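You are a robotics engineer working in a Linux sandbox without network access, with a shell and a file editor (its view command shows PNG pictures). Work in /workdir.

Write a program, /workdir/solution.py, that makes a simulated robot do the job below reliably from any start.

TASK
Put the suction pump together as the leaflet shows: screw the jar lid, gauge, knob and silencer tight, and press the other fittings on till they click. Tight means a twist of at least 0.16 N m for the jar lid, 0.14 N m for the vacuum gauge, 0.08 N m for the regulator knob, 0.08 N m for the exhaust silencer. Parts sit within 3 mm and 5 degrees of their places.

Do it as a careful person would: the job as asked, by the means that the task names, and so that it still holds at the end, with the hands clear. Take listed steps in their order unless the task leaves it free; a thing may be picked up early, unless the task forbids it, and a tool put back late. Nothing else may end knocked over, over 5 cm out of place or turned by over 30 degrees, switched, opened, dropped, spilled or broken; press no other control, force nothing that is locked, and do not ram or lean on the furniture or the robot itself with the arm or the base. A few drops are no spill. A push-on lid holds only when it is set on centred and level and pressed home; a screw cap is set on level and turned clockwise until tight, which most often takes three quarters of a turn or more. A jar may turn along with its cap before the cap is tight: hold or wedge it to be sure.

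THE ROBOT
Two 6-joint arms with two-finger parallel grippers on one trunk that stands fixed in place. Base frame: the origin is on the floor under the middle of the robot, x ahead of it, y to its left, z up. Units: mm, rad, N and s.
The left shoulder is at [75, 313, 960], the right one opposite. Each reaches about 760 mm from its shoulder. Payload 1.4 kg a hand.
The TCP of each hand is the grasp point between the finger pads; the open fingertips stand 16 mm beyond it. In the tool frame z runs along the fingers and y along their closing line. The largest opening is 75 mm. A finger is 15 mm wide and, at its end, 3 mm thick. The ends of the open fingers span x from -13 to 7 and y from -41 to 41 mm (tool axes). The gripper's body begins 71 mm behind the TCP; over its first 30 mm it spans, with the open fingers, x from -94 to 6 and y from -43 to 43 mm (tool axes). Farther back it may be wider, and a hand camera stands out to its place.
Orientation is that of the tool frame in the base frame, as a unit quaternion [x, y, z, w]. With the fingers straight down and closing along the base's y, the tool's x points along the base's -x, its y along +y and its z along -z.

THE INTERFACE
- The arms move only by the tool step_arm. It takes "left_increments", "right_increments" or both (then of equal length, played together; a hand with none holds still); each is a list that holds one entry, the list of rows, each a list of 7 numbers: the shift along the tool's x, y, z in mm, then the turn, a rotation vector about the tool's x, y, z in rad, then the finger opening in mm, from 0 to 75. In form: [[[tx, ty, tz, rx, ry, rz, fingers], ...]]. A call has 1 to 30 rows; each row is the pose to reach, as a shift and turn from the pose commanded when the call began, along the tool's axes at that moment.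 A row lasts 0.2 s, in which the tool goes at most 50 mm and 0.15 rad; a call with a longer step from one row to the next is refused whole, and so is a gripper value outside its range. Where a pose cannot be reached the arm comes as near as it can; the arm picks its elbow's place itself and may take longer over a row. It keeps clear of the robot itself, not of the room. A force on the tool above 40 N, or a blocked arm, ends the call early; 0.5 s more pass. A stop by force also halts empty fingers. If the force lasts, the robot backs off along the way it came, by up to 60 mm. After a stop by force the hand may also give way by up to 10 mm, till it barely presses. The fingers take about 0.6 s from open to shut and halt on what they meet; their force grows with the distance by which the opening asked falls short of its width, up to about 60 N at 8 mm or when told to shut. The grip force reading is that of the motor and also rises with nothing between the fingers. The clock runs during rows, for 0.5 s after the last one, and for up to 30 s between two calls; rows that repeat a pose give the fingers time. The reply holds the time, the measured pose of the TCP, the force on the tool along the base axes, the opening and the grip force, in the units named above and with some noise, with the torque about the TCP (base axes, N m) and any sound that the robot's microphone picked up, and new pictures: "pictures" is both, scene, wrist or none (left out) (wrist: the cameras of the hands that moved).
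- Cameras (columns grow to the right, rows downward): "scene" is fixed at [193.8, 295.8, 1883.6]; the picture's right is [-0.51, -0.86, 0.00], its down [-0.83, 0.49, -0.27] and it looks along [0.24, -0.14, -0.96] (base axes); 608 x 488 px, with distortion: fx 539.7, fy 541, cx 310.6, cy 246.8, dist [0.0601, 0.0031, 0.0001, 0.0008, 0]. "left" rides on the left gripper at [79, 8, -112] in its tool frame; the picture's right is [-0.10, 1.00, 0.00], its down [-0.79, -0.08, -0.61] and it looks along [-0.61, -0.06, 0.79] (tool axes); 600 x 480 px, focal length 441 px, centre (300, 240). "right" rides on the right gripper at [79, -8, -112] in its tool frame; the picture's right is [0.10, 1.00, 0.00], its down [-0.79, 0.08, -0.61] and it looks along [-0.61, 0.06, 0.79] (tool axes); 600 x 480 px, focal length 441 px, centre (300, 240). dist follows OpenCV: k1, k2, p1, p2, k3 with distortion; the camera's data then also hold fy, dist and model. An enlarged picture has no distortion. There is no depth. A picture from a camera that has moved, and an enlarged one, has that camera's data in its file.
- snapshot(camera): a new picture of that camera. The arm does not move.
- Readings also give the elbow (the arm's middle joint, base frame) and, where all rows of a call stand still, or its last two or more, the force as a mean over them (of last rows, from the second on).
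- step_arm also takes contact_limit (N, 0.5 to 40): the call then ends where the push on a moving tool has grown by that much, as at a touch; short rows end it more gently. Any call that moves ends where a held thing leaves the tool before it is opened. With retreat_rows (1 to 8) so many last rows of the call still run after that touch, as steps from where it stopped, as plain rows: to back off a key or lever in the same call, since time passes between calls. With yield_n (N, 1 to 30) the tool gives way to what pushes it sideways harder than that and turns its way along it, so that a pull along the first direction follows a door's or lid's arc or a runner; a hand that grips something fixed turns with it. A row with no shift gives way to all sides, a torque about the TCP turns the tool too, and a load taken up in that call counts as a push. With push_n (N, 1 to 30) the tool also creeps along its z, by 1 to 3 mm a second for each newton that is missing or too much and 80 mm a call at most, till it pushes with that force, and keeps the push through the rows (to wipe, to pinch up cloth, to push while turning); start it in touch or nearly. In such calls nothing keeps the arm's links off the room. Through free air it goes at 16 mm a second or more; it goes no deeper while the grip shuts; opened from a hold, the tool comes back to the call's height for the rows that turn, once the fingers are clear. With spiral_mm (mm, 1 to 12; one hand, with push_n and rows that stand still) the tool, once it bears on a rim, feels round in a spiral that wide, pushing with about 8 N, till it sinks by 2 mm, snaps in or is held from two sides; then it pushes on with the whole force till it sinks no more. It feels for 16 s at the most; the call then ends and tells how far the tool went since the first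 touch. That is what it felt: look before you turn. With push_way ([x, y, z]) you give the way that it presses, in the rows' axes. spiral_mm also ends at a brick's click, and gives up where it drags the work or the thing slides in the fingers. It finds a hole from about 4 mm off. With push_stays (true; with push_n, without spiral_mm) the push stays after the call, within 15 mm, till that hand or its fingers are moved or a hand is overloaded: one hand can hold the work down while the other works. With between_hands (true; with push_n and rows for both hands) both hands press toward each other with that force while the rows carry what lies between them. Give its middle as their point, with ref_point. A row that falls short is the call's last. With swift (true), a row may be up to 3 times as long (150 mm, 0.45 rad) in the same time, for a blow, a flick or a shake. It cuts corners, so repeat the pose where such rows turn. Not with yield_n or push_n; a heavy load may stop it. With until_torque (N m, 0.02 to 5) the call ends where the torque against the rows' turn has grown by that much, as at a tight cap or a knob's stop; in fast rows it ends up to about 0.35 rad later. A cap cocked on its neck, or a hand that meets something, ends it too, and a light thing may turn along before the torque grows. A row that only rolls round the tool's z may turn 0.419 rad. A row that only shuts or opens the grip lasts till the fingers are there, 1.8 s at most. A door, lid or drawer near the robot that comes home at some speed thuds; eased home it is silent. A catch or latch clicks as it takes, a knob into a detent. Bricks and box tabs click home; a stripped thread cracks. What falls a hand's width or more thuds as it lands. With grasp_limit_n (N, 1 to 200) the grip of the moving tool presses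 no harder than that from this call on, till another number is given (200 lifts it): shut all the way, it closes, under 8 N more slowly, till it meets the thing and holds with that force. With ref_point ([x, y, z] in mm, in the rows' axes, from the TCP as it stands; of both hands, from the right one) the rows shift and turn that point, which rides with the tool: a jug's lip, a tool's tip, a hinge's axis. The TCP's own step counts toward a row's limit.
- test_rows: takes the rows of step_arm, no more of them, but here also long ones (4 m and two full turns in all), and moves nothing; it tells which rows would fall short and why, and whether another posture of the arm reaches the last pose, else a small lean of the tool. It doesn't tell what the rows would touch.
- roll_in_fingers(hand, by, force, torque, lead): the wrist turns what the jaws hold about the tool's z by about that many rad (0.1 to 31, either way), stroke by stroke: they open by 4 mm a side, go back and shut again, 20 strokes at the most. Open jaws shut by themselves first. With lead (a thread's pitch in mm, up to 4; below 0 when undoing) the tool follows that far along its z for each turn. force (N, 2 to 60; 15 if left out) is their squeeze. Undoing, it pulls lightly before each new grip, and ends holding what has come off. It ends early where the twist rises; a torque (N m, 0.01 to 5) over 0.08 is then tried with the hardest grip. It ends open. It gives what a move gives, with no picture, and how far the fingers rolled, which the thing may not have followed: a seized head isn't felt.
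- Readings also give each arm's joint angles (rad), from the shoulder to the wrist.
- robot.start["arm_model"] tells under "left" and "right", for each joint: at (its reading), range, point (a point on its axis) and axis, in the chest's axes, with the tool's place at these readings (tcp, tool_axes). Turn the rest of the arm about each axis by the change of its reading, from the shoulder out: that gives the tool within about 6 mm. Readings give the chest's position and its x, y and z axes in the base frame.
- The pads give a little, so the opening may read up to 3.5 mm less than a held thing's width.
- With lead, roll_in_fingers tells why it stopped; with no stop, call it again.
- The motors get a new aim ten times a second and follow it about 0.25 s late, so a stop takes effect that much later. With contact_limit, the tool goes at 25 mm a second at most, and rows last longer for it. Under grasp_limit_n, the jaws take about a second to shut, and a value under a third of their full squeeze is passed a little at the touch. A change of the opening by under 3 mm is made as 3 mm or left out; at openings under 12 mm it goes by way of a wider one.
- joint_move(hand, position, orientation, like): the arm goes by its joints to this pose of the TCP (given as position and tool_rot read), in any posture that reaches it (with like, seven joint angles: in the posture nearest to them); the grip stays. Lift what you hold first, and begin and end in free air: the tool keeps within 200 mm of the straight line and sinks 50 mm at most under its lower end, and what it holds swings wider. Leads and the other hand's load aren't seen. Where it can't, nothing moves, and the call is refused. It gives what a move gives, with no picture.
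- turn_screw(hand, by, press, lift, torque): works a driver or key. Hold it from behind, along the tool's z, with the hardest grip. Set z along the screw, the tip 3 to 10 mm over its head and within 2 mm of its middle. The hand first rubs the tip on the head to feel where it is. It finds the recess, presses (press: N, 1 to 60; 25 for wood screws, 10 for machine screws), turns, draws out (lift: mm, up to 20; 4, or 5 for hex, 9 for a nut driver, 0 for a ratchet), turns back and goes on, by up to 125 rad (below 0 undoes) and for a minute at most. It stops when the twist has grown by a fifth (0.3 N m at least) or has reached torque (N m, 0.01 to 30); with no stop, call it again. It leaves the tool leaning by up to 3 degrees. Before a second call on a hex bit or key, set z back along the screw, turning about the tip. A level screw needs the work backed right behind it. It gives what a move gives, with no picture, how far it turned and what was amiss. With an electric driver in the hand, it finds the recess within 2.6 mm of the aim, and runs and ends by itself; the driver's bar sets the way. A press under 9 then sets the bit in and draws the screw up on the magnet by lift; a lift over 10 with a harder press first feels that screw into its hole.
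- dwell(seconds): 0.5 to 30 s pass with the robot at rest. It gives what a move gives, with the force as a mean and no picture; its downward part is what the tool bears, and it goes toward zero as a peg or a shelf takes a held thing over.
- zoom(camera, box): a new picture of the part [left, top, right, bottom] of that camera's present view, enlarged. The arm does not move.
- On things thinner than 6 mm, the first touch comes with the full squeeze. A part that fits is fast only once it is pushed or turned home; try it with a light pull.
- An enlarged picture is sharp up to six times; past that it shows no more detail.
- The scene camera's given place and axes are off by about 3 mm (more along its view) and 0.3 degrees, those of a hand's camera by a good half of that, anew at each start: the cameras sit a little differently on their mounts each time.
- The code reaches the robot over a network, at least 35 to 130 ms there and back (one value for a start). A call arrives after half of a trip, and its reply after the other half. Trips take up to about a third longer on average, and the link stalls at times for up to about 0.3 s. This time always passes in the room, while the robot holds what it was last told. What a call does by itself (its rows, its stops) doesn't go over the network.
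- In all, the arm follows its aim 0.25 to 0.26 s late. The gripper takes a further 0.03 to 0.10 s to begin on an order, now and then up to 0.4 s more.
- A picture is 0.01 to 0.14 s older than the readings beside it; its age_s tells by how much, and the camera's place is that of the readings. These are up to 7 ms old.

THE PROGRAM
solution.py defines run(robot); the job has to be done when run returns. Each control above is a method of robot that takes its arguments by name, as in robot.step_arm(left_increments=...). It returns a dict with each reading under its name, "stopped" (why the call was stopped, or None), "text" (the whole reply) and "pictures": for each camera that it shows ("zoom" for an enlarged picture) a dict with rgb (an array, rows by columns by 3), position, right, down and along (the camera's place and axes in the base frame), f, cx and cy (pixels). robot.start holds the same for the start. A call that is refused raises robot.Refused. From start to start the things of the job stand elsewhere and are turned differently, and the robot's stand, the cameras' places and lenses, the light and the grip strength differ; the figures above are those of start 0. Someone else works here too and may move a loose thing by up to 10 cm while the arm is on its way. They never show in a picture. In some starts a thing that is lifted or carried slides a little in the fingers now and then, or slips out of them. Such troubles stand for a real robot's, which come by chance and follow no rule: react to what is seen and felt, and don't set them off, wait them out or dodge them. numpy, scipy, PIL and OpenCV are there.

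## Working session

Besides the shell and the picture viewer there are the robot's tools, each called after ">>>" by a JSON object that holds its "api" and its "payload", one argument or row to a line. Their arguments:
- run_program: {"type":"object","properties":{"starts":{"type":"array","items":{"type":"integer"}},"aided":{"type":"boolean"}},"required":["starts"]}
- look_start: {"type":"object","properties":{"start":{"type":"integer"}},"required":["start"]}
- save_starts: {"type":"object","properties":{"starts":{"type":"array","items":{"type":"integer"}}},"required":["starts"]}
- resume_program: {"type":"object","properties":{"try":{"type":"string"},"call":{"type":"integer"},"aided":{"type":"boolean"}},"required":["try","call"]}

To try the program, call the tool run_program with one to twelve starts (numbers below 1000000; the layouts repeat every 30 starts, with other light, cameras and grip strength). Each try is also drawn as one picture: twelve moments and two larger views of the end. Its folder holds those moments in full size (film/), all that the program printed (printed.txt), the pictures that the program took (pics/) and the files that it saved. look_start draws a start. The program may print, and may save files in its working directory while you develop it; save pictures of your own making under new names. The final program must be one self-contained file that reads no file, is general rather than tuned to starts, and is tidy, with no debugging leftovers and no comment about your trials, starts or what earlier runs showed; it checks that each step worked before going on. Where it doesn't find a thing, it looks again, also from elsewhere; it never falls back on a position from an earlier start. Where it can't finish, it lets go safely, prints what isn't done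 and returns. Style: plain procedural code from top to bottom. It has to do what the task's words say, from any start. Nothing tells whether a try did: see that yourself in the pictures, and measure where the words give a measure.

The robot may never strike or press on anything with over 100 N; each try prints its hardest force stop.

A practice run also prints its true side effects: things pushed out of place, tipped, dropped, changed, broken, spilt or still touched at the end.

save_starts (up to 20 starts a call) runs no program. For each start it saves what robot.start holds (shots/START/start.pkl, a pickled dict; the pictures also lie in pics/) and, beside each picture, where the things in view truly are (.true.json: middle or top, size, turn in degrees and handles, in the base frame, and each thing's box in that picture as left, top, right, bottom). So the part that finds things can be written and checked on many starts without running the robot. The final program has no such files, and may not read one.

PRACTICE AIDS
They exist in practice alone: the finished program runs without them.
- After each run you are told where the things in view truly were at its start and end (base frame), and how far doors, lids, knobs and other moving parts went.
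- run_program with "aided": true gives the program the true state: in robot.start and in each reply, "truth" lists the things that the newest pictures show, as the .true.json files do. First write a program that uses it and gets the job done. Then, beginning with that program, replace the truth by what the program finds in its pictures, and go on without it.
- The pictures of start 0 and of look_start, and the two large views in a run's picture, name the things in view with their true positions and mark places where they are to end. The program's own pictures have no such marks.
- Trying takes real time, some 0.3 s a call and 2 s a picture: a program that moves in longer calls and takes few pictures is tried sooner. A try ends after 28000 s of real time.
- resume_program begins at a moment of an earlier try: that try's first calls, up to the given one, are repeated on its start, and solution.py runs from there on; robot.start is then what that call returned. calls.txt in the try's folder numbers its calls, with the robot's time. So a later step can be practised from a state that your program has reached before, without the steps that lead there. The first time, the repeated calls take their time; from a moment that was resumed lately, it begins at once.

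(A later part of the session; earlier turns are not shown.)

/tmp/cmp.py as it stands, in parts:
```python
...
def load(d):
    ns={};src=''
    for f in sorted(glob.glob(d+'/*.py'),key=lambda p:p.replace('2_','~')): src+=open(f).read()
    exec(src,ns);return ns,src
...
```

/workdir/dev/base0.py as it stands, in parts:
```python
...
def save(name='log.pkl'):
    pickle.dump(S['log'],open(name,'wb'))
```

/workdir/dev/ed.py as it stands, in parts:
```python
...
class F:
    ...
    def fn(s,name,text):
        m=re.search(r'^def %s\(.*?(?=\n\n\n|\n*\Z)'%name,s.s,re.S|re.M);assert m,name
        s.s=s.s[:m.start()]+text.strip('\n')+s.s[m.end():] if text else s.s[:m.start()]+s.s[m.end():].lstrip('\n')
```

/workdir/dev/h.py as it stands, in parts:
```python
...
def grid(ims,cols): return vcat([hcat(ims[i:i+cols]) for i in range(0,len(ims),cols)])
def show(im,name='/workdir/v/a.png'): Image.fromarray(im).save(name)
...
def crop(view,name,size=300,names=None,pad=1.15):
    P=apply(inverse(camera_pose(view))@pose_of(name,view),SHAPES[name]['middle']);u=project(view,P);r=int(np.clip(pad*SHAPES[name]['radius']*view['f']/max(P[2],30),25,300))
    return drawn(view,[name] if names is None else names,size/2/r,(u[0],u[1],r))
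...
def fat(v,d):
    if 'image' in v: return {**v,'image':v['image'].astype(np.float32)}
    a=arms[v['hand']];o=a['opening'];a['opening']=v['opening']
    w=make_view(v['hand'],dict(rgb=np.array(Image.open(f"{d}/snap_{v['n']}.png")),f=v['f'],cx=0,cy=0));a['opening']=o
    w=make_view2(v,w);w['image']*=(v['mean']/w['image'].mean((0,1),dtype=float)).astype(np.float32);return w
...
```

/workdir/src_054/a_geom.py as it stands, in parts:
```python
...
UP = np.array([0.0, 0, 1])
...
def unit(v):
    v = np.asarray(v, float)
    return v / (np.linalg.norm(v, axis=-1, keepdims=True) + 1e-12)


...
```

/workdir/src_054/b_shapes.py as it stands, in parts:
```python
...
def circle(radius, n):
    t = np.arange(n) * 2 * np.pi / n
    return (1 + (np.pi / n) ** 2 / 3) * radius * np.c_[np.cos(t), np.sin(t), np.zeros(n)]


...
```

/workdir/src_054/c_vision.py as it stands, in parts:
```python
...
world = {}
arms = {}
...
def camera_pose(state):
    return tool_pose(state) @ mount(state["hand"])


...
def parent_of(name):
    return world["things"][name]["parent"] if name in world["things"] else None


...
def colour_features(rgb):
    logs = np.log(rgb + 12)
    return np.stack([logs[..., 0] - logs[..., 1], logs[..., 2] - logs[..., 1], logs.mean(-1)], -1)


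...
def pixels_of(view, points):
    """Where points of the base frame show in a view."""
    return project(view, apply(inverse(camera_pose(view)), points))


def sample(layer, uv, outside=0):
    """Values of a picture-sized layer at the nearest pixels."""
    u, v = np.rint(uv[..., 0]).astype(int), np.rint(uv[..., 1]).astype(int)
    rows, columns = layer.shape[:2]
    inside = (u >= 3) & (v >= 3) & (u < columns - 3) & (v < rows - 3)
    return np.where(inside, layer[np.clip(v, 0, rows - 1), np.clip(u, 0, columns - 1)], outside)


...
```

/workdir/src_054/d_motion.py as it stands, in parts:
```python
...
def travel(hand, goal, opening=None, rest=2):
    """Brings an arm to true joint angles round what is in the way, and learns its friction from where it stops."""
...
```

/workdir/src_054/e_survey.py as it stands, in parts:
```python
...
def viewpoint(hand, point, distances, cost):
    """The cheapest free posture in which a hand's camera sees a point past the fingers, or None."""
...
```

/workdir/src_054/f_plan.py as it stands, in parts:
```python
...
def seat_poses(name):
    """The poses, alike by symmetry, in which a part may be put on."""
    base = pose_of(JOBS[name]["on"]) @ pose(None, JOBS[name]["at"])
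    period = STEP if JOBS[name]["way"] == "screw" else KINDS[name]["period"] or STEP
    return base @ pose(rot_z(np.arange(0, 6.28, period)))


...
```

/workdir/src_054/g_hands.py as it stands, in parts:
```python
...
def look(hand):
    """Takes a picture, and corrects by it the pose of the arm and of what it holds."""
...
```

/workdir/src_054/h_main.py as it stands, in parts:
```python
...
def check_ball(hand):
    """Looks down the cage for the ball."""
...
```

>>> {"api": "run_program", "payload": {
  "starts": [20,21,22,23,24,25,26,27,28,29]
}}

```text
start 20: the program ran to its end; ended at 1277 s after 603 calls; force stops 0; side effects: none; picture: runs/055_start20/film.png
truly, at the start (base frame, mm): pump unit middle [467.0, 85.0, 799.0], turned 15.0 degrees; collection jar middle [522.0, 349.0, 794.0], turned -78.0 degrees; float cage middle [546.0, 444.0, 768.0], turned -43.0 degrees; float ball middle [440.0, 270.0, 753.0], turned -93.0 degrees; jar gasket middle [445.0, 355.0, 756.0], turned -93.0 degrees; wand holster middle [639.0, 273.0, 783.0], turned -84.0 degrees; suction wand middle [531.0, -336.0, 813.0], turned -94.0 degrees; jar lid middle [445.0, 435.0, 764.0], turned -93.0 degrees; patient elbow middle [345.0, 301.0, 757.0], turned -93.0 degrees; bacteria filter middle [424.0, -160.0, 767.0], turned 153.0 degrees; link pipe middle [531.0, -222.0, 752.0], turned 178.0 degrees; vacuum gauge middle [351.0, -152.0, 759.0], turned 73.0 degrees; regulator knob middle [387.0, -290.0, 758.0], turned 100.0 degrees; exhaust silencer middle [407.0, -238.0, 757.0], turned -3.0 degrees; carrying handle middle [580.0, -155.0, 775.0], turned 154.0 degrees; jar tray middle [450.0, 355.0, 752.0], turned -93.0 degrees
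truly, at the end (base frame, mm): pump unit middle [467.0, 85.0, 799.0], turned 15.0 degrees; collection jar middle [382.0, 63.0, 810.0], turned -76.0 degrees; wand holster middle [345.0, 109.0, 802.0], turned -145.0 degrees; suction wand middle [345.0, 110.0, 833.0], turned -50.0 degrees; jar lid middle [382.0, 63.0, 870.0], turned 28.0 degrees; patient elbow middle [394.0, 39.0, 889.0], turned 29.0 degrees; bacteria filter middle [462.0, 83.0, 867.0], turned -150.0 degrees; link pipe middle [422.0, 73.0, 900.0], turned 14.0 degrees; vacuum gauge middle [576.0, 70.0, 858.0], turned 104.0 degrees; regulator knob middle [516.0, 46.0, 857.0], turned 130.0 degrees; exhaust silencer middle [565.0, 135.0, 863.0], turned 179.0 degrees; carrying handle middle [495.0, 154.0, 877.0], turned -165.0 degrees; jar tray middle [449.0, 355.0, 752.0], turned -94.0 degrees; fittings tray middle [437.0, -245.0, 762.0], turned -94.0 degrees
The pump is assembled.

start 21: the program ran to its end; ended at 1486 s after 692 calls; force stops 0; side effects: none; picture: runs/055_start21/film.png
truly, at the start (base frame, mm): pump unit middle [530.0, 6.0, 799.0], turned 94.0 degrees; collection jar middle [589.0, 367.0, 794.0], turned 114.0 degrees; float cage middle [696.0, 248.0, 764.0], turned -23.0 degrees; float ball middle [498.0, 215.0, 753.0], turned -90.0 degrees; jar gasket middle [498.0, 300.0, 756.0], turned -90.0 degrees; wand holster middle [675.0, 166.0, 783.0], turned -24.0 degrees; suction wand middle [603.0, -385.0, 813.0], turned -90.0 degrees; jar lid middle [493.0, 380.0, 764.0], turned -90.0 degrees; patient elbow middle [402.0, 240.0, 757.0], turned -90.0 degrees; bacteria filter middle [469.0, -212.0, 763.0], turned -17.0 degrees; link pipe middle [358.0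, -256.0, 766.0], turned 129.0 degrees; vacuum gauge middle [531.0, -304.0, 759.0], turned -70.0 degrees; regulator knob middle [541.0, -416.0, 758.0], turned -34.0 degrees; exhaust silencer middle [473.0, -311.0, 757.0], turned 25.0 degrees; carrying handle middle [596.0, -204.0, 775.0], turned -107.0 degrees; fittings tray middle [503.0, -300.0, 762.0], turned -90.0 degrees
truly, at the end (base frame, mm): pump unit middle [528.0, 7.0, 799.0], turned 96.0 degrees; collection jar middle [536.0, -80.0, 810.0], turned 96.0 degrees; float cage middle [536.0, -80.0, 848.0], turned -57.0 degrees; wand holster middle [485.0, -109.0, 802.0], turned -19.0 degrees; suction wand middle [485.0, -109.0, 833.0], turned -48.0 degrees; jar lid middle [536.0, -80.0, 870.0], turned 34.0 degrees; patient elbow middle [551.0, -102.0, 889.0], turned 35.0 degrees; bacteria filter middle [528.0, 2.0, 867.0], turned -38.0 degrees; link pipe middle [532.0, -38.0, 900.0], turned 95.0 degrees; vacuum gauge middle [560.0, 113.0, 858.0], turned -33.0 degrees; regulator knob middle [574.0, 50.0, 857.0], turned 6.0 degrees; exhaust silencer middle [493.0, 113.0, 863.0], turned -32.0 degrees; carrying handle middle [464.0, 46.0, 877.0], turned -84.0 degrees; fittings tray middle [503.0, -301.0, 762.0], turned -90.0 degrees
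wand: it isn't on its seat
The pump is assembled.

start 22: the program ran to its end; ended at 1438 s after 650 calls; force stops 0; side effects: none; picture: runs/055_start22/film.png
truly, at the start (base frame, mm): pump unit middle [439.0, 79.0, 799.0], turned -22.0 degrees; collection jar middle [469.0, 453.0, 794.0], turned -83.0 degrees; float cage middle [528.0, 330.0, 768.0], turned -57.0 degrees; float ball middle [398.0, 315.0, 753.0], turned -90.0 degrees; jar gasket middle [398.0, 400.0, 756.0], turned -90.0 degrees; wand holster middle [578.0, 459.0, 783.0], turned 134.0 degrees; suction wand middle [520.0, -282.0, 813.0], turned -83.0 degrees; jar lid middle [393.0, 480.0, 764.0], turned -90.0 degrees; patient elbow middle [302.0, 340.0, 757.0], turned -90.0 degrees; bacteria filter middle [452.0, -154.0, 767.0], turned 76.0 degrees; link pipe middle [335.0, -312.0, 752.0], turned -164.0 degrees; vacuum gauge middle [458.0, -295.0, 759.0], turned 80.0 degrees; regulator knob middle [335.0, -270.0, 758.0], turned -88.0 degrees; exhaust silencer middle [350.0, -207.0, 757.0], turned -129.0 degrees; carrying handle middle [549.0, -229.0, 775.0], turned 21.0 degrees; jar tray middle [403.0, 400.0, 752.0], turned -90.0 degrees
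truly, at the end (base frame, mm): pump unit middle [439.0, 79.0, 799.0], turned -22.0 degrees; collection jar middle [357.0, 112.0, 810.0], turned -112.0 degrees; wand holster middle [356.0, 171.0, 802.0], turned 38.0 degrees; suction wand middle [356.0, 172.0, 833.0], turned -43.0 degrees; jar lid middle [357.0, 112.0, 870.0], turned 22.0 degrees; patient elbow middle [367.0, 88.0, 889.0], turned 22.0 degrees; bacteria filter middle [434.0, 81.0, 867.0], turned 128.0 degrees; link pipe middle [396.0, 96.0, 900.0], turned -22.0 degrees; vacuum gauge middle [517.0, 1.0, 858.0], turned 104.0 degrees; regulator knob middle [455.0, 18.0, 857.0], turned -20.0 degrees; exhaust silencer middle [548.0, 60.0, 863.0], turned -7.0 degrees; carrying handle middle [503.0, 117.0, 877.0], turned 158.0 degrees; jar tray middle [402.0, 400.0, 752.0], turned -90.0 degrees; fittings tray middle [409.0, -210.0, 762.0], turned -83.0 degrees
pipe: the right arm was stopped in row 5 (right hand): the held thing left the tool; the commanded pose is now the measured one
wand: it isn't on its seat
The pump is assembled.

start 23: the program ran to its end; ended at 1131 s after 545 calls; force stops 0; side effects: none; picture: runs/055_start23/film.png
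truly, at the start (base frame, mm): pump unit middle [401.0, 164.0, 799.0], turned 177.0 degrees; collection jar middle [492.0, 545.0, 794.0], turned -87.0 degrees; float cage middle [575.0, 357.0, 764.0], turned -65.0 degrees; float ball middle [406.0, 375.0, 753.0], turned -87.0 degrees; jar gasket middle [401.0, 460.0, 756.0], turned -87.0 degrees; wand holster middle [619.0, 474.0, 783.0], turned -100.0 degrees; suction wand middle [512.0, -252.0, 813.0], turned -86.0 degrees; jar lid middle [392.0, 539.0, 764.0], turned -87.0 degrees; patient elbow middle [308.0, 395.0, 757.0], turned -87.0 degrees; bacteria filter middle [452.0, -83.0, 767.0], turned -102.0 degrees; link pipe middle [326.0, -149.0, 752.0], turned 161.0 degrees; vacuum gauge middle [453.0, -189.0, 759.0], turned 160.0 degrees; regulator knob middle [377.0, -250.0, 758.0], turned -14.0 degrees; exhaust silencer middle [314.0, -264.0, 757.0], turned -34.0 degrees; carrying handle middle [504.0, -122.0, 777.0], turned -86.0 degrees; fittings tray middle [407.0, -173.0, 762.0], turned -86.0 degrees
truly, at the end (base frame, mm): pump unit middle [400.0, 164.0, 799.0], turned 177.0 degrees; collection jar middle [488.0, 160.0, 810.0], turned -93.0 degrees; float cage middle [488.0, 160.0, 848.0], turned -85.0 degrees; wand holster middle [510.0, 105.0, 802.0], turned -47.0 degrees; suction wand middle [510.0, 106.0, 833.0], turned -13.0 degrees; jar lid middle [488.0, 160.0, 870.0], turned 32.0 degrees; patient elbow middle [502.0, 138.0, 889.0], turned 34.0 degrees; bacteria filter middle [405.0, 164.0, 867.0], turned -75.0 degrees; link pipe middle [446.0, 162.0, 900.0], turned 178.0 degrees; vacuum gauge middle [300.0, 210.0, 858.0], turned -158.0 degrees; regulator knob middle [364.0, 215.0, 857.0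], turned 46.0 degrees; exhaust silencer middle [291.0, 145.0, 863.0], turned 65.0 degrees; carrying handle middle [352.0, 106.0, 877.0], turned 178.0 degrees; jar tray middle [405.0, 459.0, 752.0], turned -87.0 degrees
The pump is assembled.

start 24: the program ran to its end; ended at 1234 s after 574 calls; force stops 0; side effects: none; picture: runs/055_start24/film.png
truly, at the start (base frame, mm): pump unit middle [457.0, 150.0, 799.0], turned 89.0 degrees; collection jar middle [534.0, 518.0, 794.0], turned -89.0 degrees; float cage middle [628.0, 361.0, 764.0], turned -39.0 degrees; float ball middle [443.0, 350.0, 753.0], turned -89.0 degrees; jar gasket middle [441.0, 435.0, 756.0], turned -89.0 degrees; wand holster middle [624.0, 568.0, 783.0], turned -126.0 degrees; suction wand middle [533.0, -251.0, 813.0], turned -94.0 degrees; jar lid middle [434.0, 515.0, 764.0], turned -89.0 degrees; patient elbow middle [346.0, 373.0, 757.0], turned -89.0 degrees; bacteria filter middle [399.0, -62.0, 767.0], turned 32.0 degrees; link pipe middle [349.0, -135.0, 752.0], turned -24.0 degrees; vacuum gauge middle [461.0, -226.0, 759.0], turned 156.0 degrees; regulator knob middle [533.0, -187.0, 758.0], turned -128.0 degrees; exhaust silencer middle [309.0, -239.0, 757.0], turned -88.0 degrees; carrying handle middle [584.0, -100.0, 775.0], turned -53.0 degrees; fittings tray middle [440.0, -159.0, 762.0], turned -94.0 degrees
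truly, at the end (base frame, mm): pump unit middle [457.0, 151.0, 799.0], turned 89.0 degrees; collection jar middle [455.0, 62.0, 810.0], turned -91.0 degrees; float cage middle [456.0, 62.0, 848.0], turned -69.0 degrees; wand holster middle [401.0, 40.0, 802.0], turned -157.0 degrees; suction wand middle [400.0, 39.0, 833.0], turned -49.0 degrees; jar lid middle [455.0, 62.0, 870.0], turned 28.0 degrees; patient elbow middle [468.0, 39.0, 889.0], turned 30.0 degrees; bacteria filter middle [457.0, 146.0, 867.0], turned 62.0 degrees; link pipe middle [456.0, 105.0, 900.0], turned 88.0 degrees; vacuum gauge middle [501.0, 252.0, 858.0], turned -160.0 degrees; regulator knob middle [508.0, 188.0, 857.0], turned -81.0 degrees; exhaust silencer middle [435.0, 259.0, 863.0], turned -151.0 degrees; carrying handle middle [398.0, 197.0, 877.0], turned 89.0 degrees; jar tray middle [445.0, 435.0, 752.0], turned -89.0 degrees
handle: no grasp suits it
The pump is assembled.

start 25: the program ran to its end; ended at 894 s after 500 calls; force stops 0; side effects: none; picture: runs/055_start25/film.png
truly, at the start (base frame, mm): pump unit middle [379.0, 147.0, 799.0], turned -23.0 degrees; collection jar middle [600.0, 430.0, 790.0], turned 77.0 degrees; float cage middle [528.0, 514.0, 768.0], turned 178.0 degrees; float ball middle [390.0, 333.0, 753.0], turned -91.0 degrees; jar gasket middle [391.0, 418.0, 756.0], turned -91.0 degrees; wand holster middle [516.0, 369.0, 786.0], turned -179.0 degrees; suction wand middle [491.0, -226.0, 813.0], turned -87.0 degrees; jar lid middle [387.0, 498.0, 764.0], turned -91.0 degrees; patient elbow middle [294.0, 359.0, 757.0], turned -91.0 degrees; bacteria filter middle [389.0, -61.0, 768.0], turned -87.0 degrees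; link pipe middle [300.0, -157.0, 752.0], turned 61.0 degrees; vacuum gauge middle [399.0, -126.0, 759.0], turned -154.0 degrees; regulator knob middle [374.0, -209.0, 758.0], turned 133.0 degrees; exhaust silencer middle [272.0, -227.0, 757.0], turned -93.0 degrees; carrying handle middle [509.0, -137.0, 776.0], turned 114.0 degrees; fittings tray middle [388.0, -146.0, 762.0], turned -87.0 degrees
truly, at the end (base frame, mm): pump unit middle [379.0, 147.0, 799.0], turned -23.0 degrees; collection jar middle [298.0, 181.0, 810.0], turned 67.0 degrees; float cage middle [298.0, 181.0, 848.0], turned 125.0 degrees; float ball middle [299.0, 181.0, 835.0], turned -113.0 degrees; jar gasket middle [391.0, 418.0, 756.0], turned -91.0 degrees; wand holster middle [516.0, 368.0, 786.0], turned -179.0 degrees; suction wand middle [491.0, -226.0, 813.0], turned -87.0 degrees; jar lid middle [387.0, 498.0, 764.0], turned -91.0 degrees; patient elbow middle [294.0, 359.0, 757.0], turned -91.0 degrees; bacteria filter middle [389.0, -61.0, 768.0], turned -87.0 degrees; link pipe middle [300.0, -157.0, 752.0], turned 61.0 degrees; vacuum gauge middle [399.0, -126.0, 759.0], turned -154.0 degrees; regulator knob middle [374.0, -209.0, 758.0], turned 133.0 degrees; exhaust silencer middle [272.0, -227.0, 757.0], turned -93.0 degrees; carrying handle middle [509.0, -137.0, 776.0], turned 114.0 degrees; jar tray middle [396.0, 418.0, 752.0], turned -91.0 degrees
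ball: it isn't on its seat
Not fitted: ball, gasket, lid, silencer, knob, gauge, elbow, filter, holster, pipe, wand, handle

start 26: the program ran to its end; ended at 1303 s after 634 calls; force stops 0; side effects: none; picture: runs/055_start26/film.png
truly, at the start (base frame, mm): pump unit middle [517.0, 151.0, 799.0], turned 165.0 degrees; collection jar middle [569.0, 543.0, 794.0], turned -89.0 degrees; float cage middle [677.0, 436.0, 764.0], turned -52.0 degrees; float ball middle [476.0, 377.0, 753.0], turned -89.0 degrees; jar gasket middle [475.0, 462.0, 756.0], turned -89.0 degrees; wand holster middle [587.0, 433.0, 786.0], turned -29.0 degrees; suction wand middle [629.0, -227.0, 813.0], turned -86.0 degrees; jar lid middle [469.0, 542.0, 764.0], turned -89.0 degrees; patient elbow middle [379.0, 401.0, 757.0], turned -89.0 degrees; bacteria filter middle [495.0, -60.0, 767.0], turned 145.0 degrees; link pipe middle [431.0, -76.0, 752.0], turned 35.0 degrees; vacuum gauge middle [458.0, -180.0, 759.0], turned 164.0 degrees; regulator knob middle [565.0, -141.0, 758.0], turned 106.0 degrees; exhaust silencer middle [430.0, -257.0, 757.0], turned -34.0 degrees; carrying handle middle [621.0, -73.0, 752.0], turned -101.0 degrees; jar tray middle [480.0, 462.0, 752.0], turned -89.0 degrees
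truly, at the end (base frame, mm): pump unit middle [494.0, 158.0, 799.0], turned 169.0 degrees; collection jar middle [580.0, 142.0, 810.0], turned -101.0 degrees; float cage middle [580.0, 142.0, 848.0], turned -58.0 degrees; wand holster middle [593.0, 83.0, 802.0], turned -26.0 degrees; suction wand middle [593.0, 83.0, 833.0], turned -62.0 degrees; jar lid middle [580.0, 142.0, 870.0], turned 48.0 degrees; patient elbow middle [600.0, 124.0, 889.0], turned 47.0 degrees; bacteria filter middle [499.0, 157.0, 867.0], turned -133.0 degrees; link pipe middle [540.0, 149.0, 900.0], turned 169.0 degrees; vacuum gauge middle [402.0, 219.0, 858.0], turned -161.0 degrees; regulator knob middle [467.0, 214.0, 857.0], turned 141.0 degrees; exhaust silencer middle [384.0, 155.0, 863.0], turned 55.0 degrees; carrying handle middle [439.0, 108.0, 877.0], turned -11.0 degrees; jar tray middle [480.0, 462.0, 752.0], turned -89.0 degrees
The pump is assembled.

start 27: the program ran to its end; ended at 1178 s after 561 calls; force stops 0; side effects: none; picture: runs/055_start27/film.png
truly, at the start (base frame, mm): pump unit middle [423.0, 160.0, 799.0], turned -151.0 degrees; collection jar middle [478.0, 535.0, 794.0], turned -95.0 degrees; float cage middle [583.0, 336.0, 764.0], turned 165.0 degrees; float ball middle [370.0, 378.0, 753.0], turned -95.0 degrees; jar gasket middle [377.0, 463.0, 756.0], turned -95.0 degrees; wand holster middle [647.0, 492.0, 783.0], turned 62.0 degrees; suction wand middle [520.0, -231.0, 813.0], turned -81.0 degrees; jar lid middle [379.0, 543.0, 764.0], turned -95.0 degrees; patient elbow middle [276.0, 411.0, 757.0], turned -95.0 degrees; bacteria filter middle [385.0, -120.0, 767.0], turned 123.0 degrees; link pipe middle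 [306.0, -150.0, 768.0], turned -81.0 degrees; vacuum gauge middle [403.0, -190.0, 759.0], turned -104.0 degrees; regulator knob middle [392.0, -260.0, 758.0], turned -90.0 degrees; exhaust silencer middle [294.0, -222.0, 757.0], turned 36.0 degrees; carrying handle middle [535.0, -92.0, 775.0], turned -152.0 degrees; jar tray middle [382.0, 462.0, 752.0], turned -95.0 degrees
truly, at the end (base frame, mm): pump unit middle [423.0, 160.0, 799.0], turned -151.0 degrees; collection jar middle [500.0, 203.0, 810.0], turned -61.0 degrees; float cage middle [500.0, 203.0, 848.0], turned 151.0 degrees; wand holster middle [548.0, 168.0, 802.0], turned 31.0 degrees; suction wand middle [548.0, 168.0, 833.0], turned -24.0 degrees; jar lid middle [500.0, 203.0, 870.0], turned 27.0 degrees; patient elbow middle [513.0, 180.0, 889.0], turned 28.0 degrees; bacteria filter middle [428.0, 162.0, 867.0], turned 168.0 degrees; link pipe middle [464.0, 183.0, 900.0], turned -151.0 degrees; exhaust silencer middle [341.0, 86.0, 863.0], turned -154.0 degrees; carrying handle middle [413.0, 86.0, 877.0], turned -151.0 degrees
The pump is assembled.

start 28: the program ran to its end; ended at 1398 s after 653 calls; force stops 0; side effects: none; picture: runs/055_start28/film.png
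truly, at the start (base frame, mm): pump unit middle [419.0, 157.0, 799.0], turned -171.0 degrees; collection jar middle [562.0, 341.0, 790.0], turned -101.0 degrees; float cage middle [464.0, 538.0, 768.0], turned -167.0 degrees; float ball middle [348.0, 365.0, 753.0], turned -90.0 degrees; jar gasket middle [348.0, 450.0, 756.0], turned -90.0 degrees; wand holster middle [661.0, 396.0, 783.0], turned -124.0 degrees; suction wand middle [467.0, -229.0, 813.0], turned -94.0 degrees; jar lid middle [343.0, 530.0, 764.0], turned -90.0 degrees; patient elbow middle [252.0, 390.0, 757.0], turned -90.0 degrees; bacteria filter middle [238.0, -225.0, 767.0], turned -80.0 degrees; link pipe middle [299.0, -51.0, 752.0], turned 19.0 degrees; vacuum gauge middle [372.0, -205.0, 759.0], turned 155.0 degrees; regulator knob middle [316.0, -100.0, 758.0], turned 37.0 degrees; exhaust silencer middle [499.0, -250.0, 756.0], turned -7.0 degrees; carrying handle middle [497.0, -166.0, 775.0], turned 23.0 degrees; jar tray middle [353.0, 450.0, 752.0], turned -90.0 degrees
truly, at the end (base frame, mm): pump unit middle [419.0, 157.0, 799.0], turned -171.0 degrees; collection jar middle [506.0, 171.0, 810.0], turned -82.0 degrees; float cage middle [506.0, 171.0, 848.0], turned 148.0 degrees; wand holster middle [538.0, 121.0, 802.0], turned -116.0 degrees; suction wand middle [539.0, 122.0, 833.0], turned -44.0 degrees; jar lid middle [506.0, 171.0, 870.0], turned 21.0 degrees; patient elbow middle [515.0, 146.0, 889.0], turned 21.0 degrees; bacteria filter middle [424.0, 158.0, 867.0], turned -28.0 degrees; link pipe middle [465.0, 164.0, 900.0], turned -171.0 degrees; regulator knob middle [374.0, 200.0, 857.0], turned 74.0 degrees; carrying handle middle [384.0, 91.0, 877.0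], turned -171.0 degrees; jar tray middle [352.0, 450.0, 752.0], turned -90.0 degrees
cage: the cage doesn't show where it was
silencer: the fingers closed to 27 mm, which isn't its width
knob: it has shifted
gauge: it has shifted
filter: it has shifted
pipe: it has shifted
handle: the handle doesn't show where it was
handle: something is in the hand's way
The pump is assembled.

start 29: the program ran to its end; ended at 1396 s after 672 calls; force stops 0; side effects: none; picture: runs/055_start29/film.png
truly, at the start (base frame, mm): pump unit middle [506.0, 65.0, 799.0], turned 168.0 degrees; collection jar middle [563.0, 418.0, 794.0], turned 18.0 degrees; float cage middle [584.0, 336.0, 768.0], turned -143.0 degrees; float ball middle [479.0, 297.0, 753.0], turned -88.0 degrees; jar gasket middle [475.0, 382.0, 756.0], turned -88.0 degrees; wand holster middle [623.0, 218.0, 783.0], turned 6.0 degrees; suction wand middle [581.0, -350.0, 813.0], turned -83.0 degrees; jar lid middle [467.0, 462.0, 764.0], turned -88.0 degrees; patient elbow middle [382.0, 318.0, 757.0], turned -88.0 degrees; bacteria filter middle [425.0, -212.0, 767.0], turned -159.0 degrees; link pipe middle [324.0, -289.0, 766.0], turned -166.0 degrees; vacuum gauge middle [341.0, -203.0, 759.0], turned -59.0 degrees; regulator knob middle [367.0, -353.0, 758.0], turned -116.0 degrees; exhaust silencer middle [437.0, -343.0, 756.0], turned -14.0 degrees; carrying handle middle [588.0, -252.0, 776.0], turned 125.0 degrees; jar tray middle [480.0, 382.0, 752.0], turned -88.0 degrees
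truly, at the end (base frame, mm): pump unit middle [489.0, 73.0, 799.0], turned 173.0 degrees; collection jar middle [576.0, 62.0, 810.0], turned -8.0 degrees; wand holster middle [593.0, 5.0, 802.0], turned 41.0 degrees; suction wand middle [592.0, 5.0, 833.0], turned -51.0 degrees; jar lid middle [576.0, 62.0, 870.0], turned 53.0 degrees; patient elbow middle [598.0, 46.0, 889.0], turned 53.0 degrees; bacteria filter middle [494.0, 72.0, 867.0], turned -62.0 degrees; link pipe middle [535.0, 67.0, 900.0], turned 173.0 degrees; vacuum gauge middle [393.0, 128.0, 858.0], turned -21.0 degrees; regulator knob middle [458.0, 127.0, 857.0], turned -46.0 degrees; exhaust silencer middle [379.0, 63.0, 863.0], turned -141.0 degrees; carrying handle middle [437.0, 19.0, 877.0], turned 173.0 degrees; jar tray middle [483.0, 384.0, 752.0], turned -88.0 degrees; fittings tray middle [471.0, -277.0, 762.0], turned -83.0 degrees
wand: it isn't on its seat
The pump is assembled.
```

```bash
cd /workdir && export OMP_NUM_THREADS=1 OPENBLAS_NUM_THREADS=1; ls runs/055_start25; ls runs/055_start25/pics | wc -l; ls runs/055_start25/pics | grep png | sed -n 30,75p | tr '\n' ' '; sed -n 115,165p runs/055_start25/calls.txt | cut -c1-120; python - <<'E'
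import pickle,glob,collections
c=collections.Counter()
for d in glob.glob('/workdir/runs/05[34]*/log.pkl'):
    M,log=pickle.load(open(d,'rb'));z=None
    for n,(name,kw,r) in log.items():
        for t in r.get('truth',[]):
            if t['name']=='float ball': z=t['centre'][2]
    c[z]+=1
print(c)
E
```

```text
calls.txt
film
film.png
pics
printed.txt
solution.py
446
073_right.png 076_right.png 080_left.png 082_left.png 085_left.png 087_left.png 091_right.png 093_right.png 096_right.png 098_right.png 103_left.png 109_left.png 111_left.png 123_left.png 126_left.png 136_left.png 138_left.png 147_left.png 149_left.png 164_left.png 167_left.png 172_left.png 174_left.png 177_left.png 179_left.png 181_left.png 183_left.png 185_left.png 188_left.png 190_left.png 192_left.png 194_left.png 196_left.png 198_left.png 201_left.png 203_left.png 205_left.png 207_left.png 209_left.png 211_left.png 215_right.png 217_right.png 219_right.png 221_right.png 223_right.png 225_right.png 115 241.4 s step_arm
116 243.4 s step_arm
117 244.8 s step_arm
118 246.2 s step_arm
119 247.1 s step_arm
120 249.3 s step_arm
121 249.4 s snapshot
122 252.8 s step_arm
123 252.9 s snapshot
124 255.2 s step_arm
125 256.1 s step_arm
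126 257.1 s step_arm
127 258.1 s step_arm
128 260.5 s step_arm
129 261.5 s step_arm
130 262.5 s step_arm
131 263.5 s step_arm
132 264.4 s step_arm
133 265.4 s step_arm
134 267.8 s step_arm
135 270.0 s step_arm
136 273.1 s step_arm
137 273.2 s snapshot
138 275.6 s step_arm
139 275.7 s snapshot
140 278.1 s step_arm
141 279.1 s step_arm
142 281.3 s step_arm
143 284.8 s step_arm
144 284.9 s snapshot
145 288.6 s step_arm
146 288.6 s snapshot
147 292.0 s step_arm
148 292.1 s snapshot
149 294.7 s step_arm
150 294.8 s snapshot
151 298.2 s step_arm
152 298.3 s snapshot
153 304.6 s step_arm
154 304.7 s snapshot
155 306.9 s step_arm
156 307.0 s snapshot
157 308.8 s step_arm
158 308.9 s snapshot
159 311.3 s step_arm
160 311.3 s snapshot
161 313.7 s step_arm
162 313.8 s snapshot
163 316.8 s step_arm
164 316.9 s snapshot
165 320.7 s step_arm
Counter({835.0: 16})
```

View /workdir/runs/055_start25/film.png

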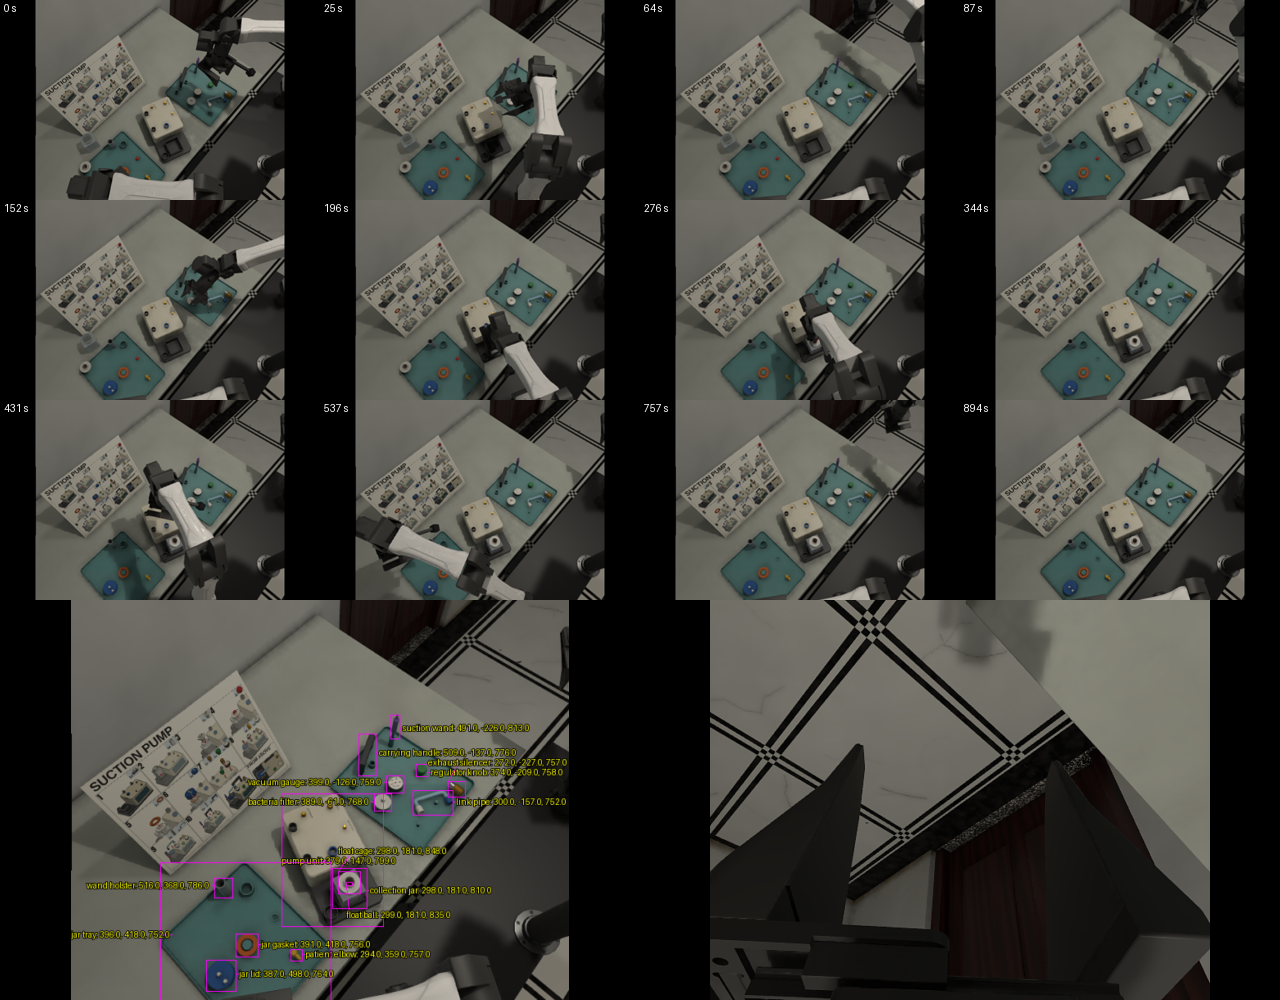

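```bash
cd /workdir && python - <<'E'
from PIL import Image
import numpy as np,json
d='runs/055_start25/pics/'
ims=[np.array(Image.open(d+n+'_left.png').convert('RGB')) for n in ('149','164')]
im=np.hstack(ims);Image.fromarray(np.clip(255*(im/200.)**.7,0,255).astype(np.uint8)).save('v/a.png')
print(open(d+'164_left.json').read()[:500])
E
grep -n "def viewpoint" -A32 src/e_survey.py;  grep -n "def look_from_elsewhere" -A22 src/e_survey.py; grep -n '"cage"' -A4 src/b_shapes.py | head -12; grep -n '"ball"' src/b_shapes.py
```

```text
{"position": [206.5, 225.7, 1015.8], "right": [0.4175, 0.9086, 0.008], "down": [0.6301, -0.2958, 0.7179], "along": [0.6547, -0.2947, -0.696], "f": 441.0, "cx": 300.0, "cy": 240.0, "age_s": 0.045}
111:def viewpoint(hand, point, distances, cost):
112-    """The cheapest free posture in which a hand's camera sees a point past the fingers, or None."""
113-    least, most = (-2, -0.5, -0.6, distances[0]), (2, 0.9, 0.6, distances[1])
114-    yaw, lean, side, distance = world["random"].uniform(least, most, (1500, 4)).T
115-    offset = point - shoulder(hand)
116-    R = rot_z(np.arctan2(offset[1], offset[0]) + yaw) @ rot_y(-lean) @ rot_x(side) @ DOWN
117-    sight = R @ (-0.4, 0, 0.917)
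118-    q = joints_at(hand, pose(R, point - sight * distance[:, None] - R @ mount(hand)[:3, 3]))
119-    usable = np.flatnonzero((joint_room(hand, q) > 0.04) & (sight[:, 2] < -0.4))
120-    for k in usable[np.argsort(cost(q[usable], sight[usable]))][:80]:
121-        line = np.c_[point - sight[k] * np.arange(50, distance[k], 10)[:, None]]
122-        if arm_clearance(hand, q[k]) > 32 and clearance(np.c_[line, np.zeros(len(line))]) > 8:
123-            return q[k]
124-    return None
125-
126-
127-def look_from_elsewhere(hand, point, views, opening, distances=(200, 380)):
128-    """Adds a picture of a point, taken in a posture unlike those of the views so far."""
129-    earlier = np.array([view["q"] for view in views if view["hand"] == hand] + [PARKED])
130-
131-    def cost(q, sight):
132-        novelty = np.linalg.norm((q[:, None] - earlier) * (1, 1, 1, 2, 1.5, 0.5), axis=2).min(1)
133-        return 0.3 * np.linalg.norm(q - arms[hand]["q"], axis=1) - novelty
134-
135-    goal = viewpoint(hand, point, distances, cost)
136-    if goal is not None:
137-        travel(hand, goal, opening)
138-        views.append(snap(hand))
139-
140-
141-def survey():
142-    """Calibrates the arms and finds the pump, the trays, the leaflet and the parts."""
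143-    for hand in HANDS:
127:def look_from_elsewhere(hand, point, views, opening, distances=(200, 380)):
128-    """Adds a picture of a point, taken in a posture unlike those of the views so far."""
129-    earlier = np.array([view["q"] for view in views if view["hand"] == hand] + [PARKED])
130-
131-    def cost(q, sight):
132-        novelty = np.linalg.norm((q[:, None] - earlier) * (1, 1, 1, 2, 1.5, 0.5), axis=2).min(1)
133-        return 0.3 * np.linalg.norm(q - arms[hand]["q"], axis=1) - novelty
134-
135-    goal = viewpoint(hand, point, distances, cost)
136-    if goal is not None:
137-        travel(hand, goal, opening)
138-        views.append(snap(hand))
139-
140-
141-def survey():
142-    """Calibrates the arms and finds the pump, the trays, the leaflet and the parts."""
143-    for hand in HANDS:
144-        travel(hand, PARKED, rest=0)
145-    views = []
146-    for hand in HANDS:
147-        own = scan(hand)
148-        calibrate_roughly(hand, own)
149-        views += own
146:    "cage": shape([lathe([(0, 0), (11, 0), (12, 1.5), (12, 30), (17, 30), (19.5, 33), (19.5, 36), (24, 36), (24, 38),
147-                          (12, 38), (11.9, 48), (10.5, 48), (9, 45), (9, 3), (0, 3)], WHITE)],
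148-                  [drum(12, 0, 48), drum(19.5, 30, 38), drum(24, 36, 38)]),
149-    "ball": shape([lathe([(7.9 * np.sin(a), 8 - 7.9 * np.cos(a)) for a in np.linspace(0, np.pi, 13)], RED)],
150-                  [drum(8, 1, 15)]),
--
180:LEAFLET_STEPS = (("jar",), ("cage",), ("ball",), ("gasket",), ("lid",), ("silencer", "knob", "gauge"),
181-                 ("elbow", "filter"), ("holster", "pipe"), ("wand", "handle"))
182-PARTS = sum(LEAFLET_STEPS, ())
183-
184-
--
149:    "ball": shape([lathe([(7.9 * np.sin(a), 8 - 7.9 * np.cos(a)) for a in np.linspace(0, np.pi, 13)], RED)],
180:LEAFLET_STEPS = (("jar",), ("cage",), ("ball",), ("gasket",), ("lid",), ("silencer", "knob", "gauge"),
198:    "ball": kind(RED, 0, 0.25),
```

View /workdir/v/a.png

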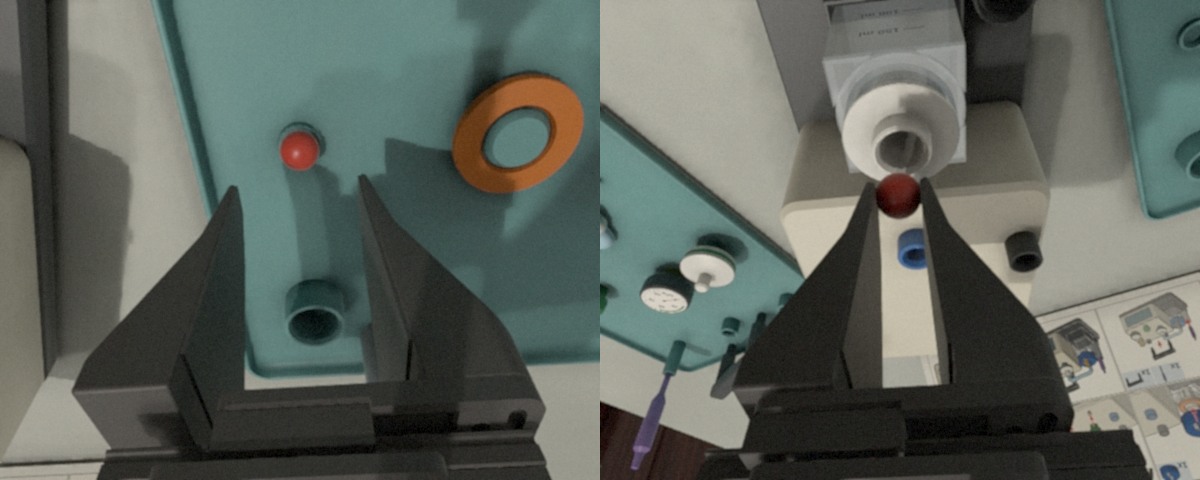

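```bash
cd /workdir && python - <<'E'
from PIL import Image
import numpy as np,json
d='runs/055_start25/pics/'
ims=[np.array(Image.open(d+n+'_left.png').convert('RGB')) for n in ('172','174')]
im=np.hstack(ims);Image.fromarray(np.clip(255*(im/200.)**.7,0,255).astype(np.uint8)).save('v/a.png')
print(open(d+'172_left.json').read()[:500])
E
```

```text
{"position": [287.2, 192.9, 1074.7], "right": [0.9907, 0.1342, 0.0219], "down": [0.1227, -0.952, 0.2807], "along": [0.0585, -0.2754, -0.9596], "f": 441.0, "cx": 300.0, "cy": 240.0, "age_s": 0.038}
```

View /workdir/v/a.png

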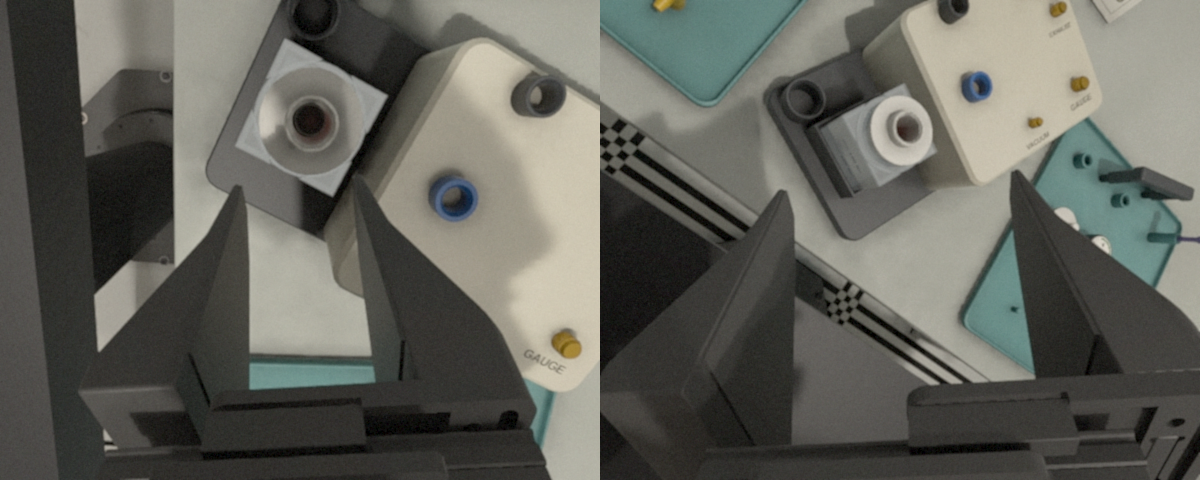

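```bash
cd /workdir && export OMP_NUM_THREADS=1 OPENBLAS_NUM_THREADS=1; cat > dev/bl.py <<'E'
exec(open('/workdir/dev/h.py').read())
W=[];N=[];ims=[];ims0=[]
def stats(v):
    mouth=seat_poses('ball')[0][:3,3]
    uv=pixels_of(v,mouth+np.vstack([circle(r,16) for r in (3,6,8)]))
    ring=pixels_of(v,mouth-11*UP+circle(20,32))
    f=colour_features(v['image'])[...,0];a=sample(f,uv);b=np.median(sample(f,ring))
    s=unit(mouth-camera_pose(v)[:3,3])
    return np.degrees(np.arccos(-s[2])),(a>.25).mean(),np.percentile(a,85),np.percentile(a,85)-b,a.mean()-b,sample(v['clear'],uv,False).mean()
for D in sorted(sum([glob.glob(f'/workdir/runs/{a}*') for a in sys.argv[1:]],[])):
    L=pickle.load(open(D+'/looks.pkl','rb'))
    for i,(v,b,(w,a),n,tr) in L.items():
        if n not in('ball','cage') or 'cage' not in w['things'] or w['things']['cage']['parent']!='jar': continue
        world.clear();world.update(w);arms.update(a)
        if n=='ball' and parent_of('ball') is None: continue
        v=fat(v,D);s=stats(v)
        if s[-1]<.9: continue
        if parent_of('ball')=='cage': W.append(s);ims.append(crop(v,'cage',100,[],0.9))
        elif n=='cage': N.append(s);ims0.append((s[0],crop(v,'cage',100,[],0.9)))
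W=np.array(W);N=np.array(N)
print('with',len(W));print(W[np.argsort(W[:,3])][:8]);print(W.max(0))
print('without',len(N));print(N[np.argsort(-N[:,3])][:5]);print(N[np.argsort(N[:,0])][:5])
o=np.argsort(W[:,3]);ims0.sort(key=lambda x:x[0])
show(grid([ims[k] for k in o[:20]]+[x[1] for x in ims0[:10]],10))
E
python dev/bl.py 047 048 049 050 053 054; python - <<'E'
from PIL import Image
import numpy as np,cv2
for n,c,r in (('172',(311,120),19),('174',(308,126),13)):
    im=cv2.GaussianBlur(np.array(Image.open(f'/workdir/runs/055_start25/pics/{n}_left.png').convert('RGB')).astype(np.float32),(0,0),.7)
    t=im[250:300,270:300].mean((0,1)) if n=='172' else im[230:260,330:380].mean((0,1));im*=100/t
    f=np.log((im[...,0]+12)/(im[...,1]+12));y,x=np.mgrid[:480,:600];d=np.hypot(x-c[0],y-c[1])
    print(t,np.percentile(f[d<r*.9],(50,85,95)),np.median(f[abs(d-r*2.1)<2]),im[c[1],c[0]])
E
```

```text
with 54
[[ 3.03  0.08  0.21  0.19  0.1   1.  ]
 [ 2.76  0.15  0.24  0.23  0.13  1.  ]
 [16.89  0.17  0.26  0.23  0.13  1.  ]
 [ 3.96  0.25  0.29  0.26  0.15  1.  ]
 [ 9.38  0.23  0.34  0.31  0.17  1.  ]
 [12.    0.25  0.38  0.35  0.19  1.  ]
 [11.72  0.4   0.39  0.36  0.23  1.  ]
 [ 8.7   0.29  0.39  0.36  0.22  1.  ]]
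[16.89  0.6   0.85  0.82  0.35  1.  ]
without 54
[[45.03  0.    0.07  0.04  0.02  1.  ]
 [63.89  0.    0.06  0.03  0.    1.  ]
 [54.41  0.    0.05  0.03  0.01  1.  ]
 [56.13  0.    0.05  0.02  0.01  1.  ]
 [56.22  0.    0.05  0.02  0.01  1.  ]]
[[27.18  0.    0.03 -0.   -0.01  1.  ]
 [33.85  0.    0.03  0.01 -0.    1.  ]
 [33.86  0.    0.04  0.02  0.01  1.  ]
 [34.33  0.    0.04  0.02 -0.01  1.  ]
 [34.5   0.    0.03  0.01 -0.01  1.  ]]
[118.59947 117.58824 105.87933] [0.09437581 0.17693882 0.23348624] 0.021030411 [9.2111225 5.5842037 5.0446353]
[109.5089  108.71459  97.63499] [0.08725528 0.21095951 0.29958254] 0.025961101 [29.613958 24.183664 23.499767]
```

View /workdir/v/a.png

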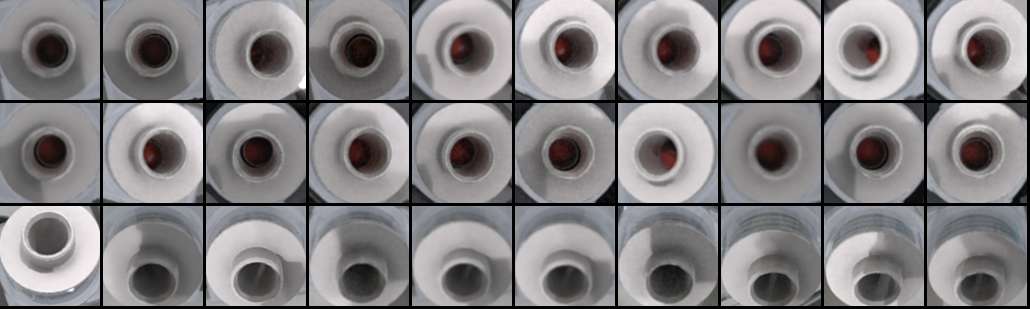

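```bash
cd /workdir && python - <<'E'
exec(open('dev/ed.py').read())
with F('h') as f:
    f.fn('check_ball','''def check_ball(hand):
    """Looks down the cage for the red of the ball, also from farther away in case the hand shades it."""
    mouth, here = seat_poses("ball")[0][:3, 3], arms[hand]["q"]
    for distances in ((180, 280), (280, 380), (180, 320)):
        goal = viewpoint(hand, mouth, distances, lambda q, sight: sight[:, 2] + 0.01 * np.linalg.norm(q - here, axis=1))
        if goal is not None:
            travel(hand, goal)
            view = look(hand)
            uv = pixels_of(view, mouth + np.vstack([circle(r, 16) for r in (3, 6, 8)]))
            if (sample(colour_features(view["image"])[..., 0], uv) > 0.12).mean() > 0.15:
                return True
    return False''')
E
awk 'length>120' src/*.py; grep -h "seat " runs/04[789]_*/o.txt runs/05[034]_*/o.txt | grep -v "isn't\|fast" | awk '{print $2,$3}' | sort -k1,1 -k2,2n | awk '{if($1!=p){printf "\n%s:",$1;n=0} if(n++<4)printf " %s",$2;p=$1}'; echo; grep -n '^KINDS' -A24 src/b_shapes.py; for s in 20 21 22 23 24 26 27 28 29; do echo $s $(grep -c . runs/055_start$s/printed.txt); done | tr '\n' ';'; cat runs/055_start24/printed.txt
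```

```text
cage: 0.49 0.49 0.50 0.50
elbow: 0.58 0.61 0.62 0.62
filter: 0.38 0.41 0.41 0.42
gasket: 0.48 0.49 0.50 0.53
gauge: 0.28 0.30 0.32 0.35
handle: 0.48 0.49 0.50 0.50
holster: 0.27 0.37 0.40 0.42
jar: 0.32 0.32 0.33 0.33
knob: 0.39 0.42 0.42 0.44
lid: 0.42 0.44 0.47 0.48
pipe: 0.51 0.51 0.56 0.57
silencer: 0.49 0.51 0.54 0.55
wand: 0.53 0.53 0.54 0.55
192:KINDS = {
193-    "pump": kind(CREAM, 1, 0.4),
194-    "jar tray": kind(TEAL, 2, 0.2),
195-    "fittings tray": kind(TEAL, 2, 0.2),
196-    "jar": kind(GLASS, 4, 0.3, ((90, 0),)),
197-    "cage": kind(WHITE, 0, 0.36, ((71, 0), (138, 0), (180, 0))),
198-    "ball": kind(RED, 0, 0.25),
199-    "gasket": kind(ORANGE, 0, 0.25),
200-    "lid": kind(BLUE, 1, 0.3, ((90, 0), (-152, 0), (0, 152), (0, -152))),
201-    "silencer": kind(BRONZE, 0, 0.25, ((90, 0), (180, 0))),
202-    "knob": kind(GREEN, 0, 0.3, ((73, 0), (90, 0), (180, 0))),
203-    "gauge": kind((WHITE, BRASS), 0, 0.28, ((54, 0), (90, 0), (180, 0))),
204-    "elbow": kind(YELLOW, 1, 0.3, ((18, 88), (18, -88), (180, 0))),
205-    "filter": kind(WHITE, 0, 0.27, ((45, 0), (132, 0))),
206-    "holster": kind(GREY, 0, 0.36, ((90, 0),)),
207-    "pipe": kind(SKY, 1, 0.32, ((96, 0), (-96, 0))),
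208-    "wand": kind(PURPLE, 0, 0.3, ((90, 0),)),
209-    "handle": kind(SLATE, 2, 0.32, ((88, 0), (180, 0))),
210-}
211-
212-# Sections of a finger from root to tip: place along the tool's z, front and back along its x, inner and outer face.
213-FINGER = ((-61, 7.4, -100, 3, 24), (-49, 7.4, -100, 3, 21.5), (-39, 7.4, -68, 2.5, 16.6), (-17.3, 7.9, -35, 0.7, 6.85),
214-          (11.7, 6.7, -9, -0.1, 1.95), (14.0, 6.7, -4.5, -0.1, 0.9))
215-CAMERA_MOUNT = {hand: pose(rot_z(SIDE[hand] * 0.0975) @ rot_y(-0.6585) @ rot_z(np.pi / 2), (78, SIDE[hand] * 7.6, -112))
216-                for hand in HANDS}
20 1;21 2;22 3;23 1;24 2;26 1;27 1;28 9;29 2;handle: no grasp suits it
The pump is assembled.
```

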